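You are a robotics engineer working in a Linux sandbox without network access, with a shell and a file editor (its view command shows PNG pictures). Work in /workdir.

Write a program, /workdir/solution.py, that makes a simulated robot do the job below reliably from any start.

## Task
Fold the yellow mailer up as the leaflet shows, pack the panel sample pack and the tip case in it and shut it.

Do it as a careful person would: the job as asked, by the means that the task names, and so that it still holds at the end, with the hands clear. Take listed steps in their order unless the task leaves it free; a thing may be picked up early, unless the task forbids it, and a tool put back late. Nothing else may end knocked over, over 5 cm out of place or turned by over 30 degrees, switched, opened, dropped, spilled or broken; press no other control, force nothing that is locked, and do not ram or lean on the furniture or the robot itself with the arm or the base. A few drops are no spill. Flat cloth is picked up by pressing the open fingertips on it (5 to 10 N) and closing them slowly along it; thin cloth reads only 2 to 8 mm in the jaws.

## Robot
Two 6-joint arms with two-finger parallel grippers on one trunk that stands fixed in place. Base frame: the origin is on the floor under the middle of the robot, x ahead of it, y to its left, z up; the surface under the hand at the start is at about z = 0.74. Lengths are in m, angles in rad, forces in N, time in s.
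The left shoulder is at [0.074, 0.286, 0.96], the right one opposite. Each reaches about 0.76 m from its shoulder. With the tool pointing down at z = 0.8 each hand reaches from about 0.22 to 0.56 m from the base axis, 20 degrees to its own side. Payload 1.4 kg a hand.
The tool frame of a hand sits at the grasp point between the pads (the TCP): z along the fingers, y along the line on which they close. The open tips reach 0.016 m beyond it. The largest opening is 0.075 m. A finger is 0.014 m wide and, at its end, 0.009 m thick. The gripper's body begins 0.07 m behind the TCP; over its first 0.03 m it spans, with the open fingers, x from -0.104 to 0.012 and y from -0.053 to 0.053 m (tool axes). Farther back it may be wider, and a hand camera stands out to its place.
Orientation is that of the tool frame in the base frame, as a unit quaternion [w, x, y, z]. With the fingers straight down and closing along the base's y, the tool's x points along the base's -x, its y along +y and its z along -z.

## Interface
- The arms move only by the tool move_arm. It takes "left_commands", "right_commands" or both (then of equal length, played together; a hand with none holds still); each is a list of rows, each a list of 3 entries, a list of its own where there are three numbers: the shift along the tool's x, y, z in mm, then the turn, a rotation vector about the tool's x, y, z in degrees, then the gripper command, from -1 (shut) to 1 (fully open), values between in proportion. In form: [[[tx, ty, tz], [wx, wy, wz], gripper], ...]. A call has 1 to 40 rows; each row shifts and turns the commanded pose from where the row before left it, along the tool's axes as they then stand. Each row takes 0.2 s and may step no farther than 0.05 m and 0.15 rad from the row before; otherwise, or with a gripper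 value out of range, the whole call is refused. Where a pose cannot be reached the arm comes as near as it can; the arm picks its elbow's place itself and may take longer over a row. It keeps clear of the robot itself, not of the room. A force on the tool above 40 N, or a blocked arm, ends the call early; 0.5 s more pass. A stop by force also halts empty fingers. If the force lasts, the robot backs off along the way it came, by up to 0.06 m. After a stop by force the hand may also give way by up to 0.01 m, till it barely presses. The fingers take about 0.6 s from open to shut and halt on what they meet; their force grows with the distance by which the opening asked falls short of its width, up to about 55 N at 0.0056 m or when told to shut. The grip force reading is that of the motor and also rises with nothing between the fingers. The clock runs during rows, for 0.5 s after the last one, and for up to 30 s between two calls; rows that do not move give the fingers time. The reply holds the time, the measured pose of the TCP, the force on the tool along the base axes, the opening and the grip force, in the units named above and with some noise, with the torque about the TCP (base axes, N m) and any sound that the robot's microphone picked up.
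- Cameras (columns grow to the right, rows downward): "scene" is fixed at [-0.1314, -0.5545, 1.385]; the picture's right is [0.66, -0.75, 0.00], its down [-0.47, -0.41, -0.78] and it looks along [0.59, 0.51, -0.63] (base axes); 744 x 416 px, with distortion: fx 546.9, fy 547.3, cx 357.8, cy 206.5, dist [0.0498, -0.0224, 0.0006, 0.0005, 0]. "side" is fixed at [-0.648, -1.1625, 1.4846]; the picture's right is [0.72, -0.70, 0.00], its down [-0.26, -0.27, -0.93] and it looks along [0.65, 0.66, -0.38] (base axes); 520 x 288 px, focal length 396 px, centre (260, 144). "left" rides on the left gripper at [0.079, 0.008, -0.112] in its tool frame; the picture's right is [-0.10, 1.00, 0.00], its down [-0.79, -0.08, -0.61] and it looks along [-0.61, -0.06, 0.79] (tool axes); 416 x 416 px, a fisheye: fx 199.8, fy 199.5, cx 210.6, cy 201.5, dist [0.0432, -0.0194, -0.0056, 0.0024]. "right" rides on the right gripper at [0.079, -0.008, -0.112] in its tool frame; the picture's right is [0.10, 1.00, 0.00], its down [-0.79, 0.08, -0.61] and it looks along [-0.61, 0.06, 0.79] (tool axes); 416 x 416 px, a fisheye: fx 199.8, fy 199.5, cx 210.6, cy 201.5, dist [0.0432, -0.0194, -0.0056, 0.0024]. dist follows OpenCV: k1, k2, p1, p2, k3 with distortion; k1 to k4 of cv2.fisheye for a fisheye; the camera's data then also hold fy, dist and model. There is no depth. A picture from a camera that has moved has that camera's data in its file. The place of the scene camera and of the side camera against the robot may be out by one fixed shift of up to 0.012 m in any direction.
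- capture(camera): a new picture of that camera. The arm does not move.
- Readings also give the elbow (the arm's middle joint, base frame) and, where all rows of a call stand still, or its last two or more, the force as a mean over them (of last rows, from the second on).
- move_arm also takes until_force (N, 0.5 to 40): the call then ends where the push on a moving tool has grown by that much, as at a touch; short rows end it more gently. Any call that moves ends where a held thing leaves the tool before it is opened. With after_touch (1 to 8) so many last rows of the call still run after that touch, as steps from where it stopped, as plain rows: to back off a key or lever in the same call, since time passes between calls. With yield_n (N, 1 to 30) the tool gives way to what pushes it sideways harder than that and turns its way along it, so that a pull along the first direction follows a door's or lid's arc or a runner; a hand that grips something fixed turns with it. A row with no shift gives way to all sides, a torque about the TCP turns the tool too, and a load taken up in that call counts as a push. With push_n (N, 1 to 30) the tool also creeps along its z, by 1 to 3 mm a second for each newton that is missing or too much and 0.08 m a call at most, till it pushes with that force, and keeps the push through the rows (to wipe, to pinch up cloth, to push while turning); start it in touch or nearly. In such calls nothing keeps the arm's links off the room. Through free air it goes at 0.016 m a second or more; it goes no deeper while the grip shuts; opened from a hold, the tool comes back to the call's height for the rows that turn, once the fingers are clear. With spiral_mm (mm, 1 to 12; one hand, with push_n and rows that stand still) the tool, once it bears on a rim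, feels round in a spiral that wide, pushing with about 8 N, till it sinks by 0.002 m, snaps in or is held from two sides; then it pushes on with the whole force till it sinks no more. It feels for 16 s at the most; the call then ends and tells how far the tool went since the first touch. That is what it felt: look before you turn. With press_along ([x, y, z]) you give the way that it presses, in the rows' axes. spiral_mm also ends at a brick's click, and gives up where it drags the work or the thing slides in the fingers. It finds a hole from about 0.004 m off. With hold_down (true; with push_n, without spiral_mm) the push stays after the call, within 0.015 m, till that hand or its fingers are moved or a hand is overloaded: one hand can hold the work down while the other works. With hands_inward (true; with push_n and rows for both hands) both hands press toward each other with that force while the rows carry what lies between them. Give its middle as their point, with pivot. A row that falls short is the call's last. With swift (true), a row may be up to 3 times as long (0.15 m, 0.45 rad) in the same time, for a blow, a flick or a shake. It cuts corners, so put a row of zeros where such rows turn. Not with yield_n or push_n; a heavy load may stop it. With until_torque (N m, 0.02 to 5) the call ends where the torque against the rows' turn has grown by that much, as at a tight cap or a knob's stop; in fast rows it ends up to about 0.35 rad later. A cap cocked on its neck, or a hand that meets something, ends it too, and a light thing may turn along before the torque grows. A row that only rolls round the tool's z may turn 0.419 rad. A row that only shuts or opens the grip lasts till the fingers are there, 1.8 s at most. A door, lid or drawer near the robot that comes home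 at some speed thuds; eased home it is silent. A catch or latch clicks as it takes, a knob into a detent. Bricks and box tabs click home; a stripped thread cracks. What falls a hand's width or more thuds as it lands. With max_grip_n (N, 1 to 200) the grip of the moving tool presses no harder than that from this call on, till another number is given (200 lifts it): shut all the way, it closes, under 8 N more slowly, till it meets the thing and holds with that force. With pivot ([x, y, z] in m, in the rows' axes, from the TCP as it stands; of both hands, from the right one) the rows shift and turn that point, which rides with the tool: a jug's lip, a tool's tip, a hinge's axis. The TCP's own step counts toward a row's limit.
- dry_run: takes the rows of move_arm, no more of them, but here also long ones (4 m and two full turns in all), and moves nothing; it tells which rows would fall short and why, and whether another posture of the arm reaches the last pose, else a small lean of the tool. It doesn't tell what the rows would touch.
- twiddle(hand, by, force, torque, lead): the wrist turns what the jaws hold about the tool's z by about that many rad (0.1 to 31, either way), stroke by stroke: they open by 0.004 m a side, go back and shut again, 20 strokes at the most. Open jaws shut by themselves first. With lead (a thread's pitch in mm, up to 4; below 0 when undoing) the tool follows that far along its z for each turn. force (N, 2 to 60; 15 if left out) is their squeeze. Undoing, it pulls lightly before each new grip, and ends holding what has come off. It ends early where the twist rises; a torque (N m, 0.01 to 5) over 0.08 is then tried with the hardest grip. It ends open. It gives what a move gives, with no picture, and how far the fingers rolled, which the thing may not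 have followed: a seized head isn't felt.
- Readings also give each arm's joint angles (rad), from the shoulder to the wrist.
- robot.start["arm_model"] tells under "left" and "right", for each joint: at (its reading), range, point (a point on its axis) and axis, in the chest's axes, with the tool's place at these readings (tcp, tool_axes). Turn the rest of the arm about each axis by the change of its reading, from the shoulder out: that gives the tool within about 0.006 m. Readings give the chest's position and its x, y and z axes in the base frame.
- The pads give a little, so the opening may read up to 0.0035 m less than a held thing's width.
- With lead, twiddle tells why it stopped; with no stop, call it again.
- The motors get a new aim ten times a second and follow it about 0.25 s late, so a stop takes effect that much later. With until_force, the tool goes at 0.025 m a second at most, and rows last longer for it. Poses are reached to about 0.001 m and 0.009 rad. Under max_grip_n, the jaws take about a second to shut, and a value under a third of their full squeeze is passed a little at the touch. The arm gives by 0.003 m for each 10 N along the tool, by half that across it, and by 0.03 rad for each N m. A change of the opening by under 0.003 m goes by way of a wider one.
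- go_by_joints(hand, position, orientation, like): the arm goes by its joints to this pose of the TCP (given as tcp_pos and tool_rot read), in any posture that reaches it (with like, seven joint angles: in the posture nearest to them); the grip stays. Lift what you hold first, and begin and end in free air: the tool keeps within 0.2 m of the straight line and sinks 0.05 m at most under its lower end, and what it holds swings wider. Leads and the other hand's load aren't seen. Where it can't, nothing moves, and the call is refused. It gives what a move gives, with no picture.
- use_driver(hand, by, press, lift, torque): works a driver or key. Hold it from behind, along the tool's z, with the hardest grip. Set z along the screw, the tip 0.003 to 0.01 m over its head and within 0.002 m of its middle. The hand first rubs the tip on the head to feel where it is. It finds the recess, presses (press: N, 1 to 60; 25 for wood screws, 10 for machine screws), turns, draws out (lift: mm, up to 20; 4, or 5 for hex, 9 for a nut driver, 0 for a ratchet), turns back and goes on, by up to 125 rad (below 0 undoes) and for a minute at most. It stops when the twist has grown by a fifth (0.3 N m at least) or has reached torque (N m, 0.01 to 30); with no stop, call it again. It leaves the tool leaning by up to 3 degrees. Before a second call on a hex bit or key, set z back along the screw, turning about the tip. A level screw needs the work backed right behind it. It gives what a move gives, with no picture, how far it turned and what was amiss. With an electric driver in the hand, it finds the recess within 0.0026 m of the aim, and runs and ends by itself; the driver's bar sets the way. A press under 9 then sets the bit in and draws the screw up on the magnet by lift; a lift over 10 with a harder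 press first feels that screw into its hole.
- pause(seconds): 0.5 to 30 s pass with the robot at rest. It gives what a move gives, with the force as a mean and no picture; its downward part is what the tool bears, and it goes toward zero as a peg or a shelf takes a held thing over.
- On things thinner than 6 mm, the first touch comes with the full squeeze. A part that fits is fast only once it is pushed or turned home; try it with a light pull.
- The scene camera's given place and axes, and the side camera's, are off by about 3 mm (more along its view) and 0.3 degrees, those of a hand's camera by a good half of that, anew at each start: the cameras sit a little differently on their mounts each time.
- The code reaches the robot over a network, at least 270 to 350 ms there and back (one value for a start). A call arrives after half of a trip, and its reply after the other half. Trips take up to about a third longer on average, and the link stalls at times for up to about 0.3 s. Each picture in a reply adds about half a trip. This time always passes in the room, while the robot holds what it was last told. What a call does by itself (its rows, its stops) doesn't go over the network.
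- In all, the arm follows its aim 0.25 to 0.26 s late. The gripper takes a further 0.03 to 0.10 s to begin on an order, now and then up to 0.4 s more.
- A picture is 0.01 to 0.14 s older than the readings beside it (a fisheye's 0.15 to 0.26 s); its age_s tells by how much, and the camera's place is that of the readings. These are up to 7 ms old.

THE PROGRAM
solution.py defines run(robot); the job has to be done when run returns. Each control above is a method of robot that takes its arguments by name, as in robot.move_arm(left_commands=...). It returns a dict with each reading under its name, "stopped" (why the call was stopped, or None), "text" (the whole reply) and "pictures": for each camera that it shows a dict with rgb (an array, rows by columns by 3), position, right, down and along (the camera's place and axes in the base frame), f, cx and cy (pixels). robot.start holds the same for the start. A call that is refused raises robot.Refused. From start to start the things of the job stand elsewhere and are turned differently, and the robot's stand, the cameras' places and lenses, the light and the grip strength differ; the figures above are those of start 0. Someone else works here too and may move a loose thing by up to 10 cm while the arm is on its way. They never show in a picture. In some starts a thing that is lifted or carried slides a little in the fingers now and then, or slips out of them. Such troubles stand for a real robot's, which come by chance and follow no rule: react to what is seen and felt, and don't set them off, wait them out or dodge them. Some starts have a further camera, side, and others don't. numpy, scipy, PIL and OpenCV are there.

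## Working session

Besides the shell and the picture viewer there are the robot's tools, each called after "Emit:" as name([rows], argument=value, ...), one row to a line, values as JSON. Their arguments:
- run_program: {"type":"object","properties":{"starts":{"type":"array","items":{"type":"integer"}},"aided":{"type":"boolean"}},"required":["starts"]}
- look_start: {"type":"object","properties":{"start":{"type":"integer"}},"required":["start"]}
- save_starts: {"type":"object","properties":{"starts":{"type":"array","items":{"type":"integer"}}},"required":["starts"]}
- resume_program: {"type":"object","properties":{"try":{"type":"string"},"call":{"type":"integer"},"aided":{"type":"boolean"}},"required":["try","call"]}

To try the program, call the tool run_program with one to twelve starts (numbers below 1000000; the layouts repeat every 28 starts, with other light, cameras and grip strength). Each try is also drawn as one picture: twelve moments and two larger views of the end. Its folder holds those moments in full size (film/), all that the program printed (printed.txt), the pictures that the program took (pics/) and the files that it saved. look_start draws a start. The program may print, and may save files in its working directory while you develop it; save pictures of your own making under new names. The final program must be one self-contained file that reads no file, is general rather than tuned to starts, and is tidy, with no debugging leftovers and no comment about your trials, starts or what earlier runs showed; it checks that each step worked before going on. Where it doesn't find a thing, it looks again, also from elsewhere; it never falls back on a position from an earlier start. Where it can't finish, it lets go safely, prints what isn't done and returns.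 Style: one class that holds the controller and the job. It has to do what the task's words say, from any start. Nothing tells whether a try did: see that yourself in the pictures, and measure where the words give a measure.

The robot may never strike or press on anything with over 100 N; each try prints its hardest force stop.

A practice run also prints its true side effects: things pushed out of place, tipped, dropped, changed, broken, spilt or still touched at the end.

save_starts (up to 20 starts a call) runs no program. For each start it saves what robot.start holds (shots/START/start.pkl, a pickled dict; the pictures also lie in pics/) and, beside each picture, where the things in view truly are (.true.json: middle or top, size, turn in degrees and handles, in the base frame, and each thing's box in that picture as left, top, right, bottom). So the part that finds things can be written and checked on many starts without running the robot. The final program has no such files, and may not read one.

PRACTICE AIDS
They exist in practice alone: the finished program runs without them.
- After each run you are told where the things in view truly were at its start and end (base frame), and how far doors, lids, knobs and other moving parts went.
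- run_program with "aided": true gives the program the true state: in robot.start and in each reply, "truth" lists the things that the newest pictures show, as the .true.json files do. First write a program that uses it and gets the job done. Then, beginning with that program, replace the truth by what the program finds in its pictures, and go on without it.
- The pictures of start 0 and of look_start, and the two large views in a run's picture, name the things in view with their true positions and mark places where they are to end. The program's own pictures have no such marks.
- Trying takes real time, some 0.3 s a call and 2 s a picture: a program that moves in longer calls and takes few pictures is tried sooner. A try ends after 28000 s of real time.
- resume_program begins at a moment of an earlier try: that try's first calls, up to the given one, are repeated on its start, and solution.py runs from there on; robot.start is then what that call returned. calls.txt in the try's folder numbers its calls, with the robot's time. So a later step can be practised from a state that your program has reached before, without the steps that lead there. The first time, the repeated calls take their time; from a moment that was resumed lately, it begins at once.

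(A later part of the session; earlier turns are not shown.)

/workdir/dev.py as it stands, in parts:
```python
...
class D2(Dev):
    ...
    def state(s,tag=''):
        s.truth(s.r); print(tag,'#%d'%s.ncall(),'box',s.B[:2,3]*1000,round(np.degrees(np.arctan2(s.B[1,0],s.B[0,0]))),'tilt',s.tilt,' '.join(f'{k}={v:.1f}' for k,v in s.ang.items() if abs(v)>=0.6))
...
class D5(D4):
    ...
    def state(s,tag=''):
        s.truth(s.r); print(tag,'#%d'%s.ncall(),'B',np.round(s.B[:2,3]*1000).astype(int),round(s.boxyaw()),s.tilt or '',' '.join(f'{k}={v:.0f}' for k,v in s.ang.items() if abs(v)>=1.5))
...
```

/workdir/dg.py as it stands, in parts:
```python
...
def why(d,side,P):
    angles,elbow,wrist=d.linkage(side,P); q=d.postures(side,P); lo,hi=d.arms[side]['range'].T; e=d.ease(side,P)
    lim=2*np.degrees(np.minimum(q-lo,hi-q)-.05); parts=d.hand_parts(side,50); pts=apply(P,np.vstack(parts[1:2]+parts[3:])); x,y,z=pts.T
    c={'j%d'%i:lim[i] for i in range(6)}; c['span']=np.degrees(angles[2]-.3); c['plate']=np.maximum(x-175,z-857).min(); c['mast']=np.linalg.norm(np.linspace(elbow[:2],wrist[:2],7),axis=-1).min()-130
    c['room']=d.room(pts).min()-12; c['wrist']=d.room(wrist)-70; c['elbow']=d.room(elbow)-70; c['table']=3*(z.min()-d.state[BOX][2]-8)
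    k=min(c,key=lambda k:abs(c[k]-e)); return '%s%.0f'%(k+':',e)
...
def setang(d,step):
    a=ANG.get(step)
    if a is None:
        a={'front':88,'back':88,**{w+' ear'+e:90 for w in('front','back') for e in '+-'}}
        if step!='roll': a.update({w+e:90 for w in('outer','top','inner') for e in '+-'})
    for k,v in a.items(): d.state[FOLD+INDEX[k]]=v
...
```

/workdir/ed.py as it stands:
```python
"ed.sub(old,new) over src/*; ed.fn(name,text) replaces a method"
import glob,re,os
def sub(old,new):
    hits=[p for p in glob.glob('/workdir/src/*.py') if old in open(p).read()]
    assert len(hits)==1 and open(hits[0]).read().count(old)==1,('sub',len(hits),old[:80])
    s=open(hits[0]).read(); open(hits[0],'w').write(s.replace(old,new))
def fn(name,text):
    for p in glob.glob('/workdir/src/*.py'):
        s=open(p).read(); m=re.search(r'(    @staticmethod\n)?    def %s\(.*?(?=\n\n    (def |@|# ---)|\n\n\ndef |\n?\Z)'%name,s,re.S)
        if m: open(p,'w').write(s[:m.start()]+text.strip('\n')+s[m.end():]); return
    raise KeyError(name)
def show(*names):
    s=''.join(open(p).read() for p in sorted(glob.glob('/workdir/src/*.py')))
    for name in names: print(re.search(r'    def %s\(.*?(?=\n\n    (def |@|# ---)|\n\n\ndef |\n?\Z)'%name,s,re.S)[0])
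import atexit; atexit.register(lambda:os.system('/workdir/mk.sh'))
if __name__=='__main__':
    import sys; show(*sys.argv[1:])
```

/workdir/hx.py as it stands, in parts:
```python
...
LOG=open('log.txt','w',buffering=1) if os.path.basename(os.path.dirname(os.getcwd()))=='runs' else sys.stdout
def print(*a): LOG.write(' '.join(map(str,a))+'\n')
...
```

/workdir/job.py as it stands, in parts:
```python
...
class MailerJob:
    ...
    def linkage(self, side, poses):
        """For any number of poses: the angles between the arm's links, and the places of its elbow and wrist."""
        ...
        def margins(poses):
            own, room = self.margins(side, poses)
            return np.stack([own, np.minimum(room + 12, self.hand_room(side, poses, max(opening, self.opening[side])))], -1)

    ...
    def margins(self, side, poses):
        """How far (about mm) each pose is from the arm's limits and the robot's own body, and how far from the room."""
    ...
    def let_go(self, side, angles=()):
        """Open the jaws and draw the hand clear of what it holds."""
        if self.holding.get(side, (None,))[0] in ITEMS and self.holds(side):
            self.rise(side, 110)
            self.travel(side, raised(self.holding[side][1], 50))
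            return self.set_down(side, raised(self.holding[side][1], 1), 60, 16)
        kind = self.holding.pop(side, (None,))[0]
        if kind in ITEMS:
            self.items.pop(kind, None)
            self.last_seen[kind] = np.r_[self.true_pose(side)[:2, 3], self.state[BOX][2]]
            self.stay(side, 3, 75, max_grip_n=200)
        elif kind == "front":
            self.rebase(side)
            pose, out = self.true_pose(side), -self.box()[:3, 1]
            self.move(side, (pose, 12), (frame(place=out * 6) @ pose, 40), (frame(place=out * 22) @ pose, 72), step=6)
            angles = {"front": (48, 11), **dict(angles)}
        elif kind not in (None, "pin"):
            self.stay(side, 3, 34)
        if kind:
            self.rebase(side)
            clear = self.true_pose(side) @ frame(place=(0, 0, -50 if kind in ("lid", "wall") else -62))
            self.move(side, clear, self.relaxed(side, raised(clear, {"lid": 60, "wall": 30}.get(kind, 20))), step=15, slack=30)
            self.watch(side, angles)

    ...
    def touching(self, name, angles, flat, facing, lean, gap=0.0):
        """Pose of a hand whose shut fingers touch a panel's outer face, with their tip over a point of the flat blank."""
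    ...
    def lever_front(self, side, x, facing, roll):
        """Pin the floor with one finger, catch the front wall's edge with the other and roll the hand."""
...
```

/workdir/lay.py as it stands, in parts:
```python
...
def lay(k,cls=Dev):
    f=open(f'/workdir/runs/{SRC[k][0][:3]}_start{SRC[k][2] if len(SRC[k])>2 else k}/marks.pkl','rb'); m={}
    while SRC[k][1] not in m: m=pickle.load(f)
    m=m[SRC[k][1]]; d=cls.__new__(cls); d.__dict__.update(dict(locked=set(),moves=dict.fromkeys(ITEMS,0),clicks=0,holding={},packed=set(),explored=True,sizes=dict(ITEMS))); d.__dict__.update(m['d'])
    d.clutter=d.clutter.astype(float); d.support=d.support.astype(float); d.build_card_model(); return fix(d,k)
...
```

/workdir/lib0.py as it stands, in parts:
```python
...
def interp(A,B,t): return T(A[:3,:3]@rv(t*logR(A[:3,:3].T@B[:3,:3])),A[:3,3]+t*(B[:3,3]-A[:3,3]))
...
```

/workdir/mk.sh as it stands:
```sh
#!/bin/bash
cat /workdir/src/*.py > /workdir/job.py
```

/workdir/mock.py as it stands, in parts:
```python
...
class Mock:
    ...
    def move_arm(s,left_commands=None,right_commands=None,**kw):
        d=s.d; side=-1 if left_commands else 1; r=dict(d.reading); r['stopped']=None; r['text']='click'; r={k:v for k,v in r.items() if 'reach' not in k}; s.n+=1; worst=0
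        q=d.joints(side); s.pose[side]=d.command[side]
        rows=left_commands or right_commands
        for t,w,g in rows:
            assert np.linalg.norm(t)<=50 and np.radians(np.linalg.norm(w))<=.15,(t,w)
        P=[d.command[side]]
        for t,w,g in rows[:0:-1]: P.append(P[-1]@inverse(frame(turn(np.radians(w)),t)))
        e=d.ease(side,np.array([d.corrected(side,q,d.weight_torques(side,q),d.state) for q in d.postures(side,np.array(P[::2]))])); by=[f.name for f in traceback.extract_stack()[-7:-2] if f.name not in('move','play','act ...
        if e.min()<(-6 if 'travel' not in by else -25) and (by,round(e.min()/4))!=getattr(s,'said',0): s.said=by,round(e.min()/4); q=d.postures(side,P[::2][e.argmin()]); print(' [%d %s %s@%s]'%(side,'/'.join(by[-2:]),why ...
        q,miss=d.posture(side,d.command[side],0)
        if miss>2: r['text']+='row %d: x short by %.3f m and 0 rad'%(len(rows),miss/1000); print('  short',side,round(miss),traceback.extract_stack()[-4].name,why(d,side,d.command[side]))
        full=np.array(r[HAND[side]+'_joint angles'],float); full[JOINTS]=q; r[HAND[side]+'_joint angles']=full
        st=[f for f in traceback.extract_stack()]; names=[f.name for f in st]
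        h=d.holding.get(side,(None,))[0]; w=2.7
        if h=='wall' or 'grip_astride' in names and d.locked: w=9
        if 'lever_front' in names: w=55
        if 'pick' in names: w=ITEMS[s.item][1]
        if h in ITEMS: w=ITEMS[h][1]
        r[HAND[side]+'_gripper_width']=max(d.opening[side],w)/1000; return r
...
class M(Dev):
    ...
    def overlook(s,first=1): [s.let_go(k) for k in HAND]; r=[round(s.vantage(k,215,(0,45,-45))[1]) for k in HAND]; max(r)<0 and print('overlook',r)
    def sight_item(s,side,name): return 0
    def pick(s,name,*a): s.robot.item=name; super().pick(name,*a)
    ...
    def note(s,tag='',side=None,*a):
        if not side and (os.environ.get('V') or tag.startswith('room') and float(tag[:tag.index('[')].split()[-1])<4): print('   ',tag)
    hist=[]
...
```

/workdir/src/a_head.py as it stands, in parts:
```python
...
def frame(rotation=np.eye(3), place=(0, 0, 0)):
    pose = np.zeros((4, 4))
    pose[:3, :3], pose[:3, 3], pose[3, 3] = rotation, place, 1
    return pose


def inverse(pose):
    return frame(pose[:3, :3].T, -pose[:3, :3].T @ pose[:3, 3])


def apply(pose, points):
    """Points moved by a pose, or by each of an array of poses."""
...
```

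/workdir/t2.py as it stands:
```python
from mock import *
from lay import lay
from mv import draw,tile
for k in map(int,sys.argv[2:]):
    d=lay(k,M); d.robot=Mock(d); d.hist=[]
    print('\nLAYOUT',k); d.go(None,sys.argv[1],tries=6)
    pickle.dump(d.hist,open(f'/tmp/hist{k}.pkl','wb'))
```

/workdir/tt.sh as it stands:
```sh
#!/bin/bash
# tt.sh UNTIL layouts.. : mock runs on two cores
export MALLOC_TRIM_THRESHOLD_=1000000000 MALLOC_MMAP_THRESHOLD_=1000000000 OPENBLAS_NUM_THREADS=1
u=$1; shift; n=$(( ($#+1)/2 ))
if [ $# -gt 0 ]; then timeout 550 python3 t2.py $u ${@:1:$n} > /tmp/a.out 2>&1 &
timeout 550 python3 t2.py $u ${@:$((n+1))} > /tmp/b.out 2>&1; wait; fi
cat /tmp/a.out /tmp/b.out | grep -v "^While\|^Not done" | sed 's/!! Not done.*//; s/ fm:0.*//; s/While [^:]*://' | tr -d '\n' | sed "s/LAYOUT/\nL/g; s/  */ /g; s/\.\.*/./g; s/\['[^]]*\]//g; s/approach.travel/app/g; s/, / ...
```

```bash
cd /workdir && python3 - <<'E'
s=open('mock.py').read()
s=s.replace("        if 'lever_front' in names: w=55\n","        if 'lever_front' in names: w=55\n        if 'fold_wing' in names and h is None: w=5\n")
s=s.replace("    def sight_item(s,side,name)","    def lever_front(s,*a): super().lever_front(*a); s.state[FOLD+1]+=6\n    def sight_item(s,side,name)")
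s=s.replace("if not side and (os","if tag.startswith(('lack','pushed')): LOG.write('<%s>'%tag)\n        elif not side and (os")
open('mock.py','w').write(s)
E
W=900 ./tt.sh sl 3 4 1 26 21 17 22 24 15 5
```

```text
L 3.rfw2 .c+ <pushed 0>.c+ [1 crease_back/let_go plate:-10@[-73,-69,19]]c+ .c+ .c+ .c+ . nudge 1 item [ 0. -13.] -452 -148ptc2 <lack 14>ptc3 c- .c- !! the mailer has caught on something.frw2 c- !! the mailer has caught on something.frw3 c- !! the mailer has caught on something.frw4 c- !! the mailer has caught on something.frw5 c- !! the mailer has caught on something.frw6 c- !! the mailer has caught on something.
L 4.rfw2 rfw3 .c- <pushed 0>.c+ c+ [1 crease_back/turn_front j3:-15@[48,-31,25]].c- [1 fold_ear/push_ear room:-30@[165,70,25]].c- .c+ .c- !! the mailer has caught on something.frw2 c- !! the mailer has caught on something.frw3 c- !! the mailer has caught on something.frw4 c- !! the mailer has caught on something.frw5 c- !! the mailer has caught on something.frw6 c- !! the mailer has caught on something.
L 1.rfw2 . nudge 1 box [134. 93.] -19 95c+ c+ .c+ .c- .c- .c+ .c- !! the mailer has caught on something.frw2 c- !! the mailer has caught on something.frw3 c- !! the mailer has caught on something.frw4 c- !! the mailer has caught on something.frw5 c- !! the mailer has caught on something.frw6 c- !! the mailer has caught on something.
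L 26. nudge 1 box [131. 98.] -142 -110rfw2 nudge 1 box [119. 105.] -110 -102rfw3 nudge -1 box [-144. -55.] -102 36rfw4 rfw5 . nudge 1 box [134. 81.] -124 -6 nudge 1 box [134. 81.] -6 95c+ [1 crease_back/let_go plate:-10@[-79,-72,18]]c+ .c+ [-1 fold_ear/push_ear room:-7@[-166,105,12]].c- .c- .c+ .c- .c- !! the mailer has caught on something.frw2 c- !! the mailer has caught on something.frw3 c- !! the mailer has caught on something.frw4 c- !! the mailer has caught on something.frw5 c- !! the mailer has caught on something.frw6 c- !! the mailer has caught on something.
L 21.rfw2 rfw3 .c+ c+ .c+ . [-1 fold_ear/push_ear room:-7@[-107,-77,25]] [-1 fold_ear/push_ear room:-17@[-112,-33,29]].c- .c- .c+ .c- .c- !! the mailer has caught on something.frw2 c- !! the mailer has caught on something.frw3 c- !! the mailer has caught on something.frw4 c- !! the mailer has caught on something.frw5 c- !! the mailer has caught on something.frw6 c- !! the mailer has caught on something.
L 17.rfw2 .c+ c+ .c+ <lack 12>.c- .c- .c+ . nudge 1 item [ 21. -13.] -469 -67ptc2 <lack 10>ptc3 c- .c- <lack 22>.<lack 17>c- !! the mailer has caught on something.frw2 c- !! the mailer has caught on something.frw3 c- !! the mailer has caught on something.frw4 c- !! the mailer has caught on something.frw5 c- !! the mailer has caught on something.frw6 c- !! the mailer has caught on something.
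L 22.rfw2 .c+ c+ .c+ .c- .c- .c+ .c- .c- !! the mailer has caught on something.frw2 c- !! the mailer has caught on something.frw3 c- !! the mailer has caught on something.frw4 c- !! the mailer has caught on something.frw5 c- !! the mailer has caught on something.frw6 c- !! the mailer has caught on something.
L 24.rfw2 .c+ c+ .c+ .c- .c- .c- !! the mailer has caught on something.frw2 c- !! the mailer has caught on something.frw3 c- !! the mailer has caught on something.frw4 c- !! the mailer has caught on something.frw5 c- !! the mailer has caught on something.frw6 c- !! the mailer has caught on something.
L 15.rfw2 .c+ <lack 37>!! the right hand finds no free way.<lack 14>fb2 <pushed 0>.c- <lack 20>c+ [1 pick/let_go plate:-18@[-100,-61,37]] room book 3 [ 327. -117. 714. -74.] [-1 crease_back room:-7@[-61,135,89]] short 1 5 swing j3:-7 short 1 10 swing j3:-9c+ .<lack 15>c+ <lack 20><lack 20>.c- <lack 12>.c- .c+ <lack 12>.c+ <lack 16><lack 30>.<lack 12>c+ <lack 24><lack 26>.<lack 13>c+ !! the mailer has caught on something.frw2 <lack 43>!! the right hand finds no free way.frw3 <lack 43>!! the right hand finds no free way.frw4 <lack 43>!! the right hand finds no free way.frw5 <lack 43>!! the right hand finds no free way.frw6 <lack 43>!! the right hand finds no free way.
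L 5.rfw2 .c- <pushed 0>.c+ c+ .c+ .c- .c- .c+ .c+ .c+ !! the mailer has caught on something.frw2 c+ !! the mailer has caught on something.frw3 c+ !! the mailer has caught on something.frw4 c+ !! the mailer has caught on something.frw5 c+ !! the mailer has caught on something.frw6 c+ !! the mailer has caught on something.
```

```bash
cd /workdir && sed -i "s/if 'fold_wing' in names and h is None: w=5/if 'fold_wing' in names and h is None and 'take' not in names: w=5/" mock.py && V=1 W=1500 ./tt.sh sl 4 21 
```

```text
L 4fm rfw rfw2 rfw3 fb c- <pushed 0>fbw stage sample pack 48 [260. 300.]c+ room book 10 [ 337. 6. 744. -110.]c+ room front 28 [367. 6. 744. -90.] [1 crease_back/turn_front j3:-15@[48,-31,25]]ffw room front 26 [367. 6. 744. -90.]flbe room ears 21 [367. 6. 744. -90.]flfe frbe c- room ears 10 [349. 56. 744. -93.] [1 fold_ear/push_ear room:-30@[165,70,25]]frfe rrw c- room roll 13 [398. 41. 744. -73.]rlw c+ room roll 27 [413. -19. 744. -83.]ptc room pack 15 [413. -19. 744. -83.] packed [ 4. 27.]psp room pack 25 [413. -19. 744. -83.] packed [ 4. -14.]frw c- room wing 33 [413. -19. 744. -93.]ftf room tuck 22 [413. -19. 744. -93.] short 1 8 fold_tuck span:-23 reached 110flw c+ room last wing 31 [413. -19. 744. -83.]sl c+ room shut 24 [398. -19. 744. -93.]end 
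L 21fm rfw rfw2 rfw3 fb fbw c+ stage sample pack 44 [ 230. -390.] stage tip case 42 [ 290. -465.] room book 7 [ 320. -180. 741. -56.]c+ room front 32 [ 365. -160. 741. -86.]ffw room front 32 [ 365. -160. 741. -86.]flbe c+ room ears 6 [ 332. -205. 741. -90.]flfe [-1 fold_ear/push_ear room:-7@[-107,-77,25]] [-1 fold_ear/push_ear room:-17@[-112,-33,29]]frbe c- room ears 16 [351. -35. 741. -90.]frfe rrw c- room roll 13 [358. -85. 741. -87.]rlw c+ room roll 22 [ 381. -190. 741. -87.]ptc room pack 20 [ 381. -190. 741. -87.] packed [ 4. 27.]psp c- room pack 24 [ 411. -150. 741. -67.] packed [ 4. -14.]frw c- room wing 22 [366. -90. 741. -97.]ftf c- room tuck 18 [ 377. -215. 741. -87.] reached 110flw c+ room last wing 30 [ 377. -215. 741. -67.]sl c+ room shut 24 [ 377. -215. 741. -87.]end 
```

```bash
cd /workdir && python3 ed.py hand_parts; cat > q.py <<'E'
from dg import *
d=lay(21); d.items={}; setang(d,'ears'); d.state[BOX]=332,-205,741,-90
for a in range(0,160,15):
    P=d.touching('front ear-',{'front ear-':a,'front':85},(-123,-74),180,(-43,np.interp(a,(45,110,150),(-12,0,14))))
    print(a,apply(inverse(d.box())@P,(0,0,TIP)).round(),np.round(d.margins(-1,P)),why(d,-1,P),d.linkage(-1,P)[1:],d.walls[0][1]-d.linkage(-1,P)[1][:2]@d.walls[0][0])
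print(d.walls)
E
python3 q.py
```

```text
    def hand_parts(side, opening):
        """Corners of the convex parts of a hand, in its tool frame."""
        def slabs(*levels):
            return np.array([(x, y, z) for xs, ys, z in levels for x in xs for y in ys], float)
        parts = []
        for sign in (1, -1):
            near, mid, far = (sign * (opening / 2 + np.array([0, t])) for t in (5, 17, 23))
            parts.append(slabs(((-7, 6), near, TIP), ((-45, 10), mid, -35)))
            parts.append(slabs(((-45, 10), mid, -35), ((-85, 12), far, -68)))
        parts.append(slabs(((-104, 12), (-53, 53), -70), ((-104, 12), (-53, 53), -100)))
        parts.append(slabs(((-76, -12), (-32, 32), -100), ((-76, -12), (-32, 32), -215)))
        lens = (-8 * side - 14, -8 * side + 14)
        parts.append(slabs(((-20, 96), lens, -105), ((-20, 96), lens, -138)))
        return parts
0 [-123.  -67.   20.] [ 17. -17.] room:-17 (array([ 135.9,  167.9, 1189. ]), array([227.6,   9.2, 920.8])) 917.9183779320574
15 [-125.  -57.   21.] [27. -5.] room:-5 (array([ 140.1,  169.1, 1188.4]), array([237.4,  10.8, 921.7])) 919.1288608299456
30 [-124.  -47.   22.] [ 34. -17.] room:-17 (array([ 144.5,  169. , 1186.9]), array([247.6,   9.8, 922.6])) 918.9659107003893
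45 [-120.  -37.   23.] [42. -7.] room:-7 (array([ 149. ,  167.2, 1184.5]), array([257.6,   5.7, 923.5])) 917.1819211949614
60 [-113.  -28.   24.] [54.  3.] room:3 (array([ 156.4,  164.9, 1180.5]), array([274.8,  -0.5, 925.8])) 914.9303942758868
75 [-103.  -21.   24.] [67. 14.] room:14 (array([ 163.5,  160.4, 1175.1]), array([290.2,  -9.9, 927.5])) 910.4312117965214
90 [-92. -18.  25.] [77. 18.] room:18 (array([ 169.6,  154.5, 1168.8]), array([302.4, -21.2, 928.6])) 904.5143603356659
105 [-84. -17.  25.] [77. 24.] room:24 (array([ 174.8,  150. , 1163.4]), array([312.2, -29.1, 929. ])) 900.039322194206
120 [-74. -18.  25.] [71. 37.] room:37 (array([ 181.9,  144.1, 1155.4]), array([325. , -38.5, 928.6])) 894.0665429085655
135 [-65. -22.  24.] [65. 46.] room:46 (array([ 189.9,  137.2, 1145.4]), array([337.9, -48. , 926.6])) 887.1917480365425
150 [-57. -28.  24.] [60. 56.] room:56 (array([ 196.8,  130.1, 1134.7]), array([347.8, -57.1, 922.8])) 880.1048721515382
[(array([ 0., -1.]), np.float64(750.0)), (array([ 0.7, -0.7]), np.float64(807.4401338517686)), (array([0.7, 0.7]), np.float64(436.42558283122315))]
```

```bash
cd /workdir && W=500 ./tt.sh sl 3 1 26 17 22 24 10 11 14 16 18 20
```

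```text
L 3.rfw2 .c+ <pushed 0>.c+ [1 crease_back/let_go plate:-10@[-73,-69,19]]c+ .c+ .c+ .c+ . nudge 1 item [ 0. -13.] -452 -148ptc2 <lack 14>ptc3 c- .c- .c- .c- .c+ .
L 1.rfw2 . nudge 1 box [134. 93.] -19 95c+ c+ .c+ .c- .c- .c+ .c- .c- .c+ .c+ .
L 26. nudge 1 box [131. 98.] -142 -110rfw2 nudge 1 box [119. 105.] -110 -102rfw3 nudge -1 box [-144. -55.] -102 36rfw4 rfw5 . nudge 1 box [134. 81.] -124 -6 nudge 1 box [134. 81.] -6 95c+ [1 crease_back/let_go plate:-10@[-79,-72,18]]c+ .c+ [-1 fold_ear/push_ear room:-7@[-166,105,12]].c- .c- .c+ .c- .c- .c- .c+ .c+ .
L 17.rfw2 .c+ c+ .c+ <lack 12>.c- .c- .c+ . nudge 1 item [ 21. -13.] -469 -67ptc2 <lack 10>ptc3 c- .c- <lack 22>.<lack 17>c- .c- .c- .c+ .
L 22.rfw2 .c+ c+ .c+ .c- .c- .c+ .c- .c- .c- .c- .c+ .
L 24.rfw2 .c+ c+ .c+ .c- .c- .c- .c+ .
L 10.rfw2 . nudge 1 box [126. 163.] -72 4 nudge 1 box [134. 81.] 4 95c+ c+ .c+ .c- .c+ .c- .c- .c+ .c+ .
L 11.rfw2 .c+ c+ .c+ [-1 fold_ear/push_ear room:-26@[-109,18,24]] [-1 fold_ear/push_ear room:-21@[-118,24,25]]. [-1 fold_ear/push_ear room:-23@[-126,-73,16]].c+ .c- [1 roll_side/raise_flap room:-12@[185,-17,16]].c+ .c+ .c+ .c+ .c- .
L 14.rfw2 .c+ c+ .c+ .c- .c- .c+ .c+ .<lack 13>.<lack 18>c- .
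L 16.rfw2 .c+ c+ .c+ .c- .c- .c+ .c+ <lack 12>.c+ .c- .c+ .c+ .
L 18. nudge 1 box [211. -43.] 1 94rfw2 rfw3 .c+ c+ .c+ .c- .c+ .c- .c- .c- .c+ .
L 20.rfw2 . nudge 1 box [ 91. 207.] -183 -137c+ c+ c+ .c+ .c+ .c+ .c+ .c- .c- .c+ .c+ .
```

```bash
cd /workdir && cat > e_.py <<'E'
from ed import *
sub('''(frame(place=out * 22) @ pose, 72), step=6)''','''(frame(place=out * 22) @ pose, 72), step=6, slack=30)''')
E
python3 e_.py; cp -r src old/src_091
```

```text
(no output)
```

Emit:
run_program(starts=[3,4,1,26,21,17,22,24,6,10,11,14], aided=true)

```text
start 3: the program ran to its end; ended at 745 s after 324 calls; force stops 6, the hardest at 46 N; side effects: none; picture: runs/091_start3/film.png
truly, at the start (base frame, m): yellow mailer middle [0.36, -0.335, 0.742], turned -141.0 degrees; panel sample pack middle [0.449, -0.022, 0.749], turned 42.0 degrees; yellow mailer inside top [0.363, -0.339, 0.744], turned -141.0 degrees; tip case middle [0.634, -0.064, 0.748], turned 105.0 degrees; yellow mailer front wall middle [0.308, -0.271, 0.742], turned to 0.0 degrees (shut 90.0, open 0.0); yellow mailer right outer wall middle [0.269, -0.41, 0.742], turned to 0.4 degrees (shut 90.0, open 0.0); yellow mailer right front ear middle [0.224, -0.34, 0.742], turned to 0.4 degrees (shut 90.0, open 0.0); yellow mailer back wall middle [0.413, -0.401, 0.742], turned to 0.0 degrees (shut 90.0, open 0.0); yellow mailer right wall top middle [0.243, -0.43, 0.742], turned to 0.0 degrees (shut 90.0, open 0.0); yellow mailer right back ear middle [0.327, -0.468, 0.742], turned to 0.4 degrees (shut 90.0, open 0.0); yellow mailer right inner wall middle [0.218, -0.45, 0.741], turned to 0.0 degrees (shut 90.0, open 0.0); yellow mailer left outer wall middle [0.452, -0.261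, 0.743], turned to -0.1 degrees (shut 90.0, open 0.0); yellow mailer left front ear middle [0.393, -0.203, 0.743], turned to -0.0 degrees (shut 90.0, open 0.0); yellow mailer left back ear middle [0.497, -0.331, 0.743], turned to 0.0 degrees (shut 90.0, open 0.0); yellow mailer lid middle [0.464, -0.464, 0.743], turned to 0.1 degrees (shut 90.0, open 0.0); yellow mailer left wall top middle [0.478, -0.241, 0.744], turned to -0.0 degrees (shut 90.0, open 0.0)
truly, at the end (base frame, m): yellow mailer middle [0.302, -0.299, 0.742], turned -132.0 degrees; panel sample pack middle [0.449, -0.022, 0.749], turned 42.0 degrees; yellow mailer inside top [0.305, -0.302, 0.744], turned -132.0 degrees; tip case middle [0.634, -0.064, 0.748], turned 105.0 degrees; yellow mailer right front ear middle [0.18, -0.336, 0.767], turned to 11.4 degrees (shut 90.0, open 0.0); yellow mailer front wall middle [0.249, -0.252, 0.766], turned to 52.8 degrees (shut 90.0, open 0.0); yellow mailer right outer wall middle [0.224, -0.388, 0.742], turned to 0.6 degrees (shut 90.0, open 0.0); yellow mailer right wall top middle [0.202, -0.412, 0.742], turned to -0.0 degrees (shut 90.0, open 0.0); yellow mailer right back ear middle [0.292, -0.435, 0.742], turned to 0.6 degrees (shut 90.0, open 0.0); yellow mailer right inner wall middle [0.181, -0.436, 0.742], turned to -0.0 degrees (shut 90.0, open 0.0); yellow mailer back wall middle [0.365, -0.355, 0.742], turned to -0.1 degrees (shut 90.0, open 0.0); brake nut middle [0.152, -0.477, 0.747], turned -135.0 degrees; yellow mailer left front ear middle [0.321, -0.171, 0.766], turned to 0.0 degrees (shut 90.0, open 0.0); driver card middle [0.226, -0.53, 0.76], turned -130.0 degrees; yellow mailer right lid wing middle [0.361, -0.483, 0.742], turned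 to 0.3 degrees (shut 90.0, open 0.0); yellow mailer left outer wall middle [0.381, -0.211, 0.743], turned to -0.2 degrees (shut 90.0, open 0.0)
truly, parts that move: yellow mailer front wall turns from 90 (shut) to 0 (open) degrees: 0 at the start, 0 to 0 on the way, 0 at the end; yellow mailer right outer wall turns from 90 (shut) to 0 (open) degrees: 0.4 at the start, 0.4 to 0.6 on the way, 0.6 at the end; yellow mailer right front ear turns from 90 (shut) to 0 (open) degrees: 0.4 at the start, 0.4 to 0.5 on the way, 0.5 at the end; yellow mailer back wall turns from 90 (shut) to 0 (open) degrees: 0 at the start, 0 to 1 on the way, 0.5 at the end; yellow mailer right wall top turns from 90 (shut) to 0 (open) degrees: 0 at the start, 0 to 0 on the way, 0 at the end; yellow mailer right back ear turns from 90 (shut) to 0 (open) degrees: 0.4 at the start, 0.4 to 0.5 on the way, 0.5 at the end; yellow mailer right inner wall turns from 90 (shut) to 0 (open) degrees: 0 at the start, 0 to 0 on the way, 0 at the end; yellow mailer left outer wall turns from 90 (shut) to 0 (open) degrees: -0.1 at the start, -0.1 to 0.3 on the way, 0.3 at the end
While raising the front wall: stopped in row 1 (right hand): the force on the tool passed 
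While freeing the blank: stopped in row 21 (right hand): the force on the tool passed its 
While freeing the blank: stopped in row 19 (right hand): the force on the tool passed its 
While freeing the blank: stopped in row 20 (right hand): the force on the tool passed its 
While freeing the blank: stopped in row 19 (right hand): the force on the tool passed its 
While freeing the blank: stopped in row 18 (right hand): the force on the tool passed its 
Not done: freeing the blank, folding the back wall, folding the front wall, folding the le
 fm:1 rfw:4 fb:5

start 4: the program ran to its end; ended at 611 s after 270 calls; force stops 0; side effects: none; picture: runs/091_start4/film.png
truly, at the start (base frame, m): yellow mailer middle [0.41, -0.002, 0.744], turned -107.0 degrees; panel sample pack middle [0.35, 0.218, 0.749], turned 174.0 degrees; yellow mailer inside top [0.414, -0.003, 0.746], turned -107.0 degrees; tip case middle [0.49, 0.281, 0.748], turned -126.0 degrees; yellow mailer left front ear middle [0.362, 0.125, 0.746], turned to -0.0 degrees (shut 90.0, open 0.0); yellow mailer left inner wall middle [0.463, 0.173, 0.747], turned to -0.0 degrees (shut 90.0, open 0.0); yellow mailer right front ear middle [0.3, -0.083, 0.742], turned to 0.9 degrees (shut 90.0, open 0.0); yellow mailer left wall top middle [0.453, 0.142, 0.747], turned to -0.0 degrees (shut 90.0, open 0.0); yellow mailer left outer wall middle [0.444, 0.111, 0.747], turned to -0.5 degrees (shut 90.0, open 0.0); yellow mailer front wall middle [0.33, 0.022, 0.744], turned to -0.0 degrees (shut 90.0, open 0.0); yellow mailer right outer wall middle [0.376, -0.115, 0.742], turned to 1.0 degrees (shut 90.0, open 0.0); yellow mailer right wall top middle [0.366, -0.147, 0.742], turned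 to 0.2 degrees (shut 90.0, open 0.0); yellow mailer right inner wall middle [0.357, -0.178, 0.742], turned to 0.1 degrees (shut 90.0, open 0.0); yellow mailer right back ear middle [0.457, -0.13, 0.742], turned to 0.6 degrees (shut 90.0, open 0.0); yellow mailer left back ear middle [0.52, 0.078, 0.747], turned to -0.0 degrees (shut 90.0, open 0.0); yellow mailer back wall middle [0.49, -0.026, 0.744], turned to -0.4 degrees (shut 90.0, open 0.0)
truly, at the end (base frame, m): yellow mailer middle [0.341, -0.004, 0.743], turned -107.0 degrees; panel sample pack middle [0.325, 0.228, 0.749], turned 159.0 degrees; yellow mailer inside top [0.345, -0.005, 0.745], turned -107.0 degrees; tip case middle [0.49, 0.281, 0.748], turned -126.0 degrees; feed gear middle [0.28, -0.38, 0.744], turned -90.0 degrees; brake disc middle [0.295, -0.315, 0.744], turned -90.0 degrees; feed gear middle [0.28, -0.44, 0.744], turned -90.0 degrees; pressure washer middle [0.375, -0.36, 0.744], turned -90.0 degrees; feed roller middle [0.28, -0.5, 0.745], turned -90.0 degrees; brake nut middle [0.395, -0.28, 0.747], turned -90.0 degrees; yellow mailer left front ear middle [0.304, 0.121, 0.768], turned to -0.0 degrees (shut 90.0, open 0.0); yellow mailer right inner wall middle [0.288, -0.179, 0.742], turned to 0.0 degrees (shut 90.0, open 0.0); feed roller middle [0.28, -0.56, 0.745], turned -90.0 degrees; yellow mailer left inner wall middle [0.395, 0.171, 0.746], turned to -0.0 degrees (shut 90.0, open 0.0); wire spool middle [0.475, -0.35, 0.757], turned -90.0 degrees; yellow mailer right wall top middle [0.297, -0.148, 0.742], turned to 0.1 degrees (shut 90.0, open 0.0)
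truly, parts that move: yellow mailer left front ear turns from 90 (shut) to 0 (open) degrees: -0 at the start, -0 to -0 on the way, -0 at the end; yellow mailer left inner wall turns from 90 (shut) to 0 (open) degrees: -0 at the start, -0 to -0 on the way, -0 at the end; yellow mailer right front ear turns from 90 (shut) to 0 (open) degrees: 0.9 at the start, 0.9 to 1.3 on the way, 1.3 at the end; yellow mailer left wall top turns from 90 (shut) to 0 (open) degrees: -0 at the start, -0 to -0 on the way, -0 at the end; yellow mailer left outer wall turns from 90 (shut) to 0 (open) degrees: -0.5 at the start, -0.5 to -0 on the way, -0 at the end; yellow mailer front wall turns from 90 (shut) to 0 (open) degrees: -0 at the start, -0 to 18.5 on the way, 18.5 at the end; yellow mailer right outer wall turns from 90 (shut) to 0 (open) degrees: 1 at the start, 1 to 1.4 on the way, 1.3 at the end; yellow mailer right wall top turns from 90 (shut) to 0 (open) degrees: 0.2 at the start, 0.2 to 0.2 on the way, 0.2 at the end
While freeing the blank: the right arm fell short.
While freeing the blank: the right arm fell short.
While freeing the blank: the right arm fell short.
While freeing the blank: the right arm fell short.
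While freeing the blank: the right arm fell short.
Not done: freeing the blank, folding the back wall, folding the front wall, folding the le
 fm:1 rfw:5 fb:5

start 1: the program ran to its end; ended at 1267 s after 572 calls; force stops 0; side effects: none; picture: runs/091_start1/film.png
truly, at the start (base frame, m): yellow mailer middle [0.287, -0.122, 0.741], turned -132.0 degrees; panel sample pack middle [0.623, -0.005, 0.749], turned -141.0 degrees; yellow mailer inside top [0.29, -0.125, 0.743], turned -132.0 degrees; tip case middle [0.505, -0.025, 0.748], turned 100.0 degrees; yellow mailer back wall middle [0.349, -0.179, 0.741], turned to -0.0 degrees (shut 90.0, open 0.0); yellow mailer lid middle [0.41, -0.234, 0.741], turned to -0.0 degrees (shut 90.0, open 0.0); yellow mailer right back ear middle [0.275, -0.258, 0.741], turned to 0.0 degrees (shut 90.0, open 0.0); yellow mailer right lid wing middle [0.344, -0.307, 0.741], turned to 0.0 degrees (shut 90.0, open 0.0); yellow mailer right outer wall middle [0.208, -0.21, 0.741], turned to -0.0 degrees (shut 90.0, open 0.0); yellow mailer left front ear middle [0.299, 0.013, 0.741], turned to -0.0 degrees (shut 90.0, open 0.0); yellow mailer left back ear middle [0.421, -0.097, 0.741], turned to 0.0 degrees (shut 90.0, open 0.0); yellow mailer left lid wing middle [0.476, -0.161, 0.741], turned to 0.0 degrees (shut 90.0, open 0.0); yellow mailer tuck flap middle [0.468, -0.286, 0.741], turned to -0.0 degrees (shut 90.0, open 0.0); yellow mailer right wall top middle [0.186, -0.234, 0.741], turned to 0.0 degrees (shut 90.0, open 0.0); yellow mailer left inner wall middle [0.41, 0.013, 0.741], turned to 0.0 degrees (shut 90.0, open 0.0); yellow mailer left wall top middle [0.388, -0.011, 0.741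], turned to 0.0 degrees (shut 90.0, open 0.0)
truly, at the end (base frame, m): yellow mailer middle [0.399, -0.116, 0.741], turned -76.0 degrees; panel sample pack middle [0.392, -0.129, 0.752], turned -76.0 degrees; yellow mailer inside top [0.403, -0.116, 0.743], turned -76.0 degrees; tip case middle [0.433, -0.106, 0.751], turned -72.0 degrees; driver card middle [0.191, -0.424, 0.76], turned -130.0 degrees; yellow mailer right wall top middle [0.42, -0.199, 0.801], turned to 88.9 degrees (shut 90.0, open 0.0); brake nut middle [0.117, -0.371, 0.747], turned -135.0 degrees; yellow mailer right front ear middle [0.388, -0.207, 0.771], turned to 89.4 degrees (shut 90.0, open 0.0); wire spool middle [0.124, -0.477, 0.757], turned -135.0 degrees; yellow mailer right outer wall middle [0.42, -0.202, 0.771], turned to 89.5 degrees (shut 90.0, open 0.0); yellow mailer right inner wall middle [0.419, -0.195, 0.772], turned to 90.4 degrees (shut 90.0, open 0.0); yellow mailer right lid wing middle [0.422, -0.187, 0.777], turned to 98.9 degrees (shut 90.0, open 0.0); yellow mailer front wall middle [0.344, -0.13, 0.771], turned to 85.4 degrees (shut 90.0, open 0.0); yellow mailer tuck flap middle [0.351, -0.129, 0.77], turned to 83.1 degrees (shut 90.0, open 0.0); yellow mailer lid middle [0.403, -0.115, 0.798], turned to 95.8 degrees (shut 90.0, open 0.0); pressure washer middle [0.046, -0.414, 0.744], turned -135.0 degrees
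truly, parts that move: yellow mailer back wall turns from 90 (shut) to 0 (open) degrees: -0 at the start, -0 to -0 on the way, -0 at the end; yellow mailer lid turns from 90 (shut) to 0 (open) degrees: -0 at the start, -0 to -0 on the way, -0 at the end; yellow mailer right back ear turns from 90 (shut) to 0 (open) degrees: 0 at the start, 0 to 0 on the way, 0 at the end; yellow mailer right lid wing turns from 90 (shut) to 0 (open) degrees: 0 at the start, 0 to 0 on the way, 0 at the end; yellow mailer right outer wall turns from 90 (shut) to 0 (open) degrees: -0 at the start, -0 to -0 on the way, -0 at the end; yellow mailer left front ear turns from 90 (shut) to 0 (open) degrees: -0 at the start, -0 to -0 on the way, 0 at the end; yellow mailer left back ear turns from 90 (shut) to 0 (open) degrees: 0 at the start, 0 to 0 on the way, 0 at the end; yellow mailer left lid wing turns from 90 (shut) to 0 (open) degrees: 0 at the start, 0 to 0 on the way, 0 at the end
The mailer is folded, packed and shut.
 fm:1 rfw:3 fb:0 fbw:1 ffw:1 flbe:1 flfe:1 frbe:1 frfe:1 rrw:1 rlw:1 ptc:1 psp:1 frw:1 ftf:1 flw:1 sl:1

start 26: the program ran to its end; ended at 1846 s after 459 calls; force stops 0; side effects: none; picture: runs/091_start26/film.png
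truly, at the start (base frame, m): yellow mailer middle [0.253, -0.22, 0.741], turned -111.0 degrees; panel sample pack middle [0.472, -0.032, 0.749], turned -151.0 degrees; yellow mailer inside top [0.257, -0.222, 0.743], turned -111.0 degrees; tip case middle [0.552, -0.1, 0.748], turned -139.0 degrees; yellow mailer right back ear middle [0.291, -0.351, 0.741], turned to 0.0 degrees (shut 90.0, open 0.0); yellow mailer left inner wall middle [0.318, -0.049, 0.741], turned to 0.0 degrees (shut 90.0, open 0.0); yellow mailer right lid wing middle [0.373, -0.371, 0.741], turned to 0.0 degrees (shut 90.0, open 0.0); yellow mailer left wall top middle [0.306, -0.079, 0.741], turned to 0.0 degrees (shut 90.0, open 0.0); yellow mailer back wall middle [0.331, -0.25, 0.741], turned to -0.0 degrees (shut 90.0, open 0.0); yellow mailer left front ear middle [0.214, -0.09, 0.741], turned to -0.0 degrees (shut 90.0, open 0.0); yellow mailer left outer wall middle [0.295, -0.11, 0.741], turned to -0.0 degrees (shut 90.0, open 0.0); yellow mailer right outer wall middle [0.211, -0.331, 0.741], turned to -0.0 degrees (shut 90.0, open 0.0); yellow mailer lid middle [0.408, -0.279, 0.741], turned to -0.0 degrees (shut 90.0, open 0.0); yellow mailer right wall top middle [0.199, -0.362, 0.741], turned to 0.0 degrees (shut 90.0, open 0.0); yellow mailer right inner wall middle [0.188, -0.392, 0.741], turned to 0.0 degrees (shut 90.0, open 0.0); yellow mailer left back ear middle [0.368, -0.148, 0.741], turned to 0.0 degrees (shut 90.0, open 0.0)
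truly, at the end (base frame, m): yellow mailer middle [0.378, -0.116, 0.798], turned -70.0 degrees; panel sample pack middle [0.535, -0.073, 0.757], turned -79.0 degrees; yellow mailer inside top [0.381, -0.115, 0.795], turned -70.0 degrees; tip case middle [0.579, -0.181, 0.748], turned -143.0 degrees; yellow mailer right front ear middle [0.414, -0.215, 0.876], turned to -14.2 degrees (shut 90.0, open 0.0); yellow mailer left front ear middle [0.34, -0.012, 0.866], turned to -14.3 degrees (shut 90.0, open 0.0); yellow mailer left inner wall middle [0.318, 0.057, 0.791], turned to -0.0 degrees (shut 90.0, open 0.0); yellow mailer right inner wall middle [0.441, -0.288, 0.806], turned to 0.1 degrees (shut 90.0, open 0.0); yellow mailer right wall top middle [0.429, -0.258, 0.805], turned to 0.2 degrees (shut 90.0, open 0.0); yellow mailer right outer wall middle [0.418, -0.227, 0.803], turned to 0.1 degrees (shut 90.0, open 0.0); yellow mailer front wall middle [0.381, -0.112, 0.867], turned to 71.7 degrees (shut 90.0, open 0.0); yellow mailer left wall top middle [0.328, 0.026, 0.792], turned to 0.0 degrees (shut 90.0, open 0.0); driver card middle [0.12, -0.495, 0.76], turned -130.0 degrees; yellow mailer left outer wall middle [0.339, -0.005, 0.793], turned to 1.2 degrees (shut 90.0, open 0.0); yellow mailer right back ear middle [0.46, -0.204, 0.752], turned to 0.4 degrees (shut 90.0, open 0.0); wire spool middle [0.053, -0.548, 0.757], turned -135.0 degrees
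truly, parts that move: yellow mailer right back ear turns from 90 (shut) to 0 (open) degrees: 0 at the start, 0 to 0 on the way, 0 at the end; yellow mailer left inner wall turns from 90 (shut) to 0 (open) degrees: 0 at the start, 0 to 0 on the way, 0 at the end; yellow mailer right lid wing turns from 90 (shut) to 0 (open) degrees: 0 at the start, 0 to 0 on the way, 0 at the end; yellow mailer left wall top turns from 90 (shut) to 0 (open) degrees: 0 at the start, 0 to 0 on the way, 0 at the end; yellow mailer back wall turns from 90 (shut) to 0 (open) degrees: -0 at the start, -0 to -0 on the way, -0 at the end; yellow mailer left front ear turns from 90 (shut) to 0 (open) degrees: -0 at the start, -0 to -0 on the way, -0 at the end; yellow mailer left outer wall turns from 90 (shut) to 0 (open) degrees: -0 at the start, -0 to -0 on the way, -0 at the end; yellow mailer right outer wall turns from 90 (shut) to 0 (open) degrees: -0 at the start, -0 to -0 on the way, -0 at the end
While folding the left back ear: the sample pack is not in the right hand.
While folding the left back ear: the right hand finds no free way.
While folding the left back ear: the mailer is not in sight.
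While folding the left back ear: the mailer is not in sight.
While folding the left back ear: the mailer is not in sight.
Not done: folding the left back ear, folding the left front ear, folding the right back ea
 fm:1 rfw:7 fb:0 fbw:1 ffw:1 flbe:5

start 21: the program ran to its end; ended at 1876 s after 871 calls; force stops 2, the hardest at 50 N; side effects: sb tips on the floor; picture: runs/091_start21/film.png
truly, at the start (base frame, m): yellow mailer middle [0.238, -0.217, 0.741], turned 114.0 degrees; panel sample pack middle [0.477, -0.065, 0.749], turned -57.0 degrees; yellow mailer inside top [0.234, -0.219, 0.743], turned 114.0 degrees; tip case middle [0.329, -0.004, 0.748], turned -165.0 degrees; yellow mailer left wall top middle [0.3, -0.355, 0.741], turned to 0.0 degrees (shut 90.0, open 0.0); yellow mailer left inner wall middle [0.313, -0.385, 0.741], turned to 0.0 degrees (shut 90.0, open 0.0); yellow mailer left outer wall middle [0.286, -0.325, 0.741], turned to -0.0 degrees (shut 90.0, open 0.0); yellow mailer right front ear middle [0.269, -0.085, 0.741], turned to -0.0 degrees (shut 90.0, open 0.0); yellow mailer left front ear middle [0.357, -0.283, 0.741], turned to -0.0 degrees (shut 90.0, open 0.0); yellow mailer right inner wall middle [0.164, -0.05, 0.741], turned to -0.0 degrees (shut 90.0, open 0.0); yellow mailer right wall top middle [0.177, -0.08, 0.741], turned to -0.0 degrees (shut 90.0, open 0.0); yellow mailer left back ear middle [0.207, -0.35, 0.741], turned to 0.0 degrees (shut 90.0, open 0.0); yellow mailer right outer wall middle [0.19, -0.11, 0.741], turned to -0.0 degrees (shut 90.0, open 0.0); yellow mailer front wall middle [0.314, -0.184, 0.741], turned to 0.0 degrees (shut 90.0, open 0.0); leaflet middle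 [0.542, -0.466, 0.873], turned -140.0 degrees; yellow mailer back wall middle [0.162, -0.252, 0.741], turned to -0.0 degrees (shut 90.0, open 0.0)
truly, at the end (base frame, m): yellow mailer middle [0.387, -0.197, 0.741], turned -87.0 degrees; panel sample pack middle [0.209, -0.044, 0.749], turned 1.0 degrees; yellow mailer inside top [0.391, -0.197, 0.743], turned -87.0 degrees; tip case middle [0.197, 0.06, 0.008], turned 71.0 degrees; yellow mailer tuck flap middle [0.456, -0.193, 0.931], turned to 0.1 degrees (shut 90.0, open 0.0); yellow mailer right lid wing middle [0.456, -0.292, 0.853], turned to 0.1 degrees (shut 90.0, open 0.0); yellow mailer right wall top middle [0.392, -0.282, 0.8], turned to 91.1 degrees (shut 90.0, open 0.0); yellow mailer lid middle [0.45, -0.193, 0.853], turned to 0.1 degrees (shut 90.0, open 0.0); yellow mailer right outer wall middle [0.392, -0.285, 0.771], turned to 89.5 degrees (shut 90.0, open 0.0); yellow mailer right inner wall middle [0.392, -0.278, 0.771], turned to 88.2 degrees (shut 90.0, open 0.0); yellow mailer front wall middle [0.331, -0.2, 0.771], turned to 84.6 degrees (shut 90.0, open 0.0); driver card middle [0.12, -0.495, 0.76], turned -130.0 degrees; yellow mailer left wall top middle [0.382, -0.112, 0.8], turned to 90.9 degrees (shut 90.0, open 0.0); yellow mailer left lid wing middle [0.444, -0.095, 0.853], turned to 0.7 degrees (shut 90.0, open 0.0); brake nut middle [0.046, -0.442, 0.747], turned -135.0 degrees; yellow mailer back wall middle [0.444, -0.194, 0.771], turned to 85.4 degrees (shut 90.0, open 0.0)
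truly, parts that move: yellow mailer left wall top turns from 90 (shut) to 0 (open) degrees: 0 at the start, 0 to 0 on the way, 0 at the end; yellow mailer left inner wall turns from 90 (shut) to 0 (open) degrees: 0 at the start, 0 to 0 on the way, 0 at the end; yellow mailer left outer wall turns from 90 (shut) to 0 (open) degrees: -0 at the start, -0 to -0 on the way, 0 at the end; yellow mailer right front ear turns from 90 (shut) to 0 (open) degrees: -0 at the start, -0 to -0 on the way, 0 at the end; yellow mailer left front ear turns from 90 (shut) to 0 (open) degrees: -0 at the start, -0 to -0 on the way, 0 at the end; yellow mailer right inner wall turns from 90 (shut) to 0 (open) degrees: -0 at the start, -0 to -0 on the way, -0 at the end; yellow mailer right wall top turns from 90 (shut) to 0 (open) degrees: -0 at the start, -0 to -0 on the way, -0 at the end; yellow mailer left back ear turns from 90 (shut) to 0 (open) degrees: 0 at the start, 0 to 0 on the way, 0 at the end
While folding the back wall: the tip case is not where it was.
While folding the right back ear: the sample pack is not where it was.
While rolling the right wall: stopped in row 20 (right hand): the force on the tool passed
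While packing the tip case: the tip case is not in sight.
While packing the tip case: the tip case is not in sight.
While packing the tip case: the tip case is not in sight.
While packing the tip case: the tip case is not in sight.
While packing the tip case: the tip case is not in sight.
Not done: packing the tip case, packing the sample pack, folding the right wing, folding t
 fm:1 rfw:7 fb:0 fbw:2 ffw:1 flbe:1 flfe:1 frbe:2 frfe:1 rrw:2 rlw:1 ptc:5

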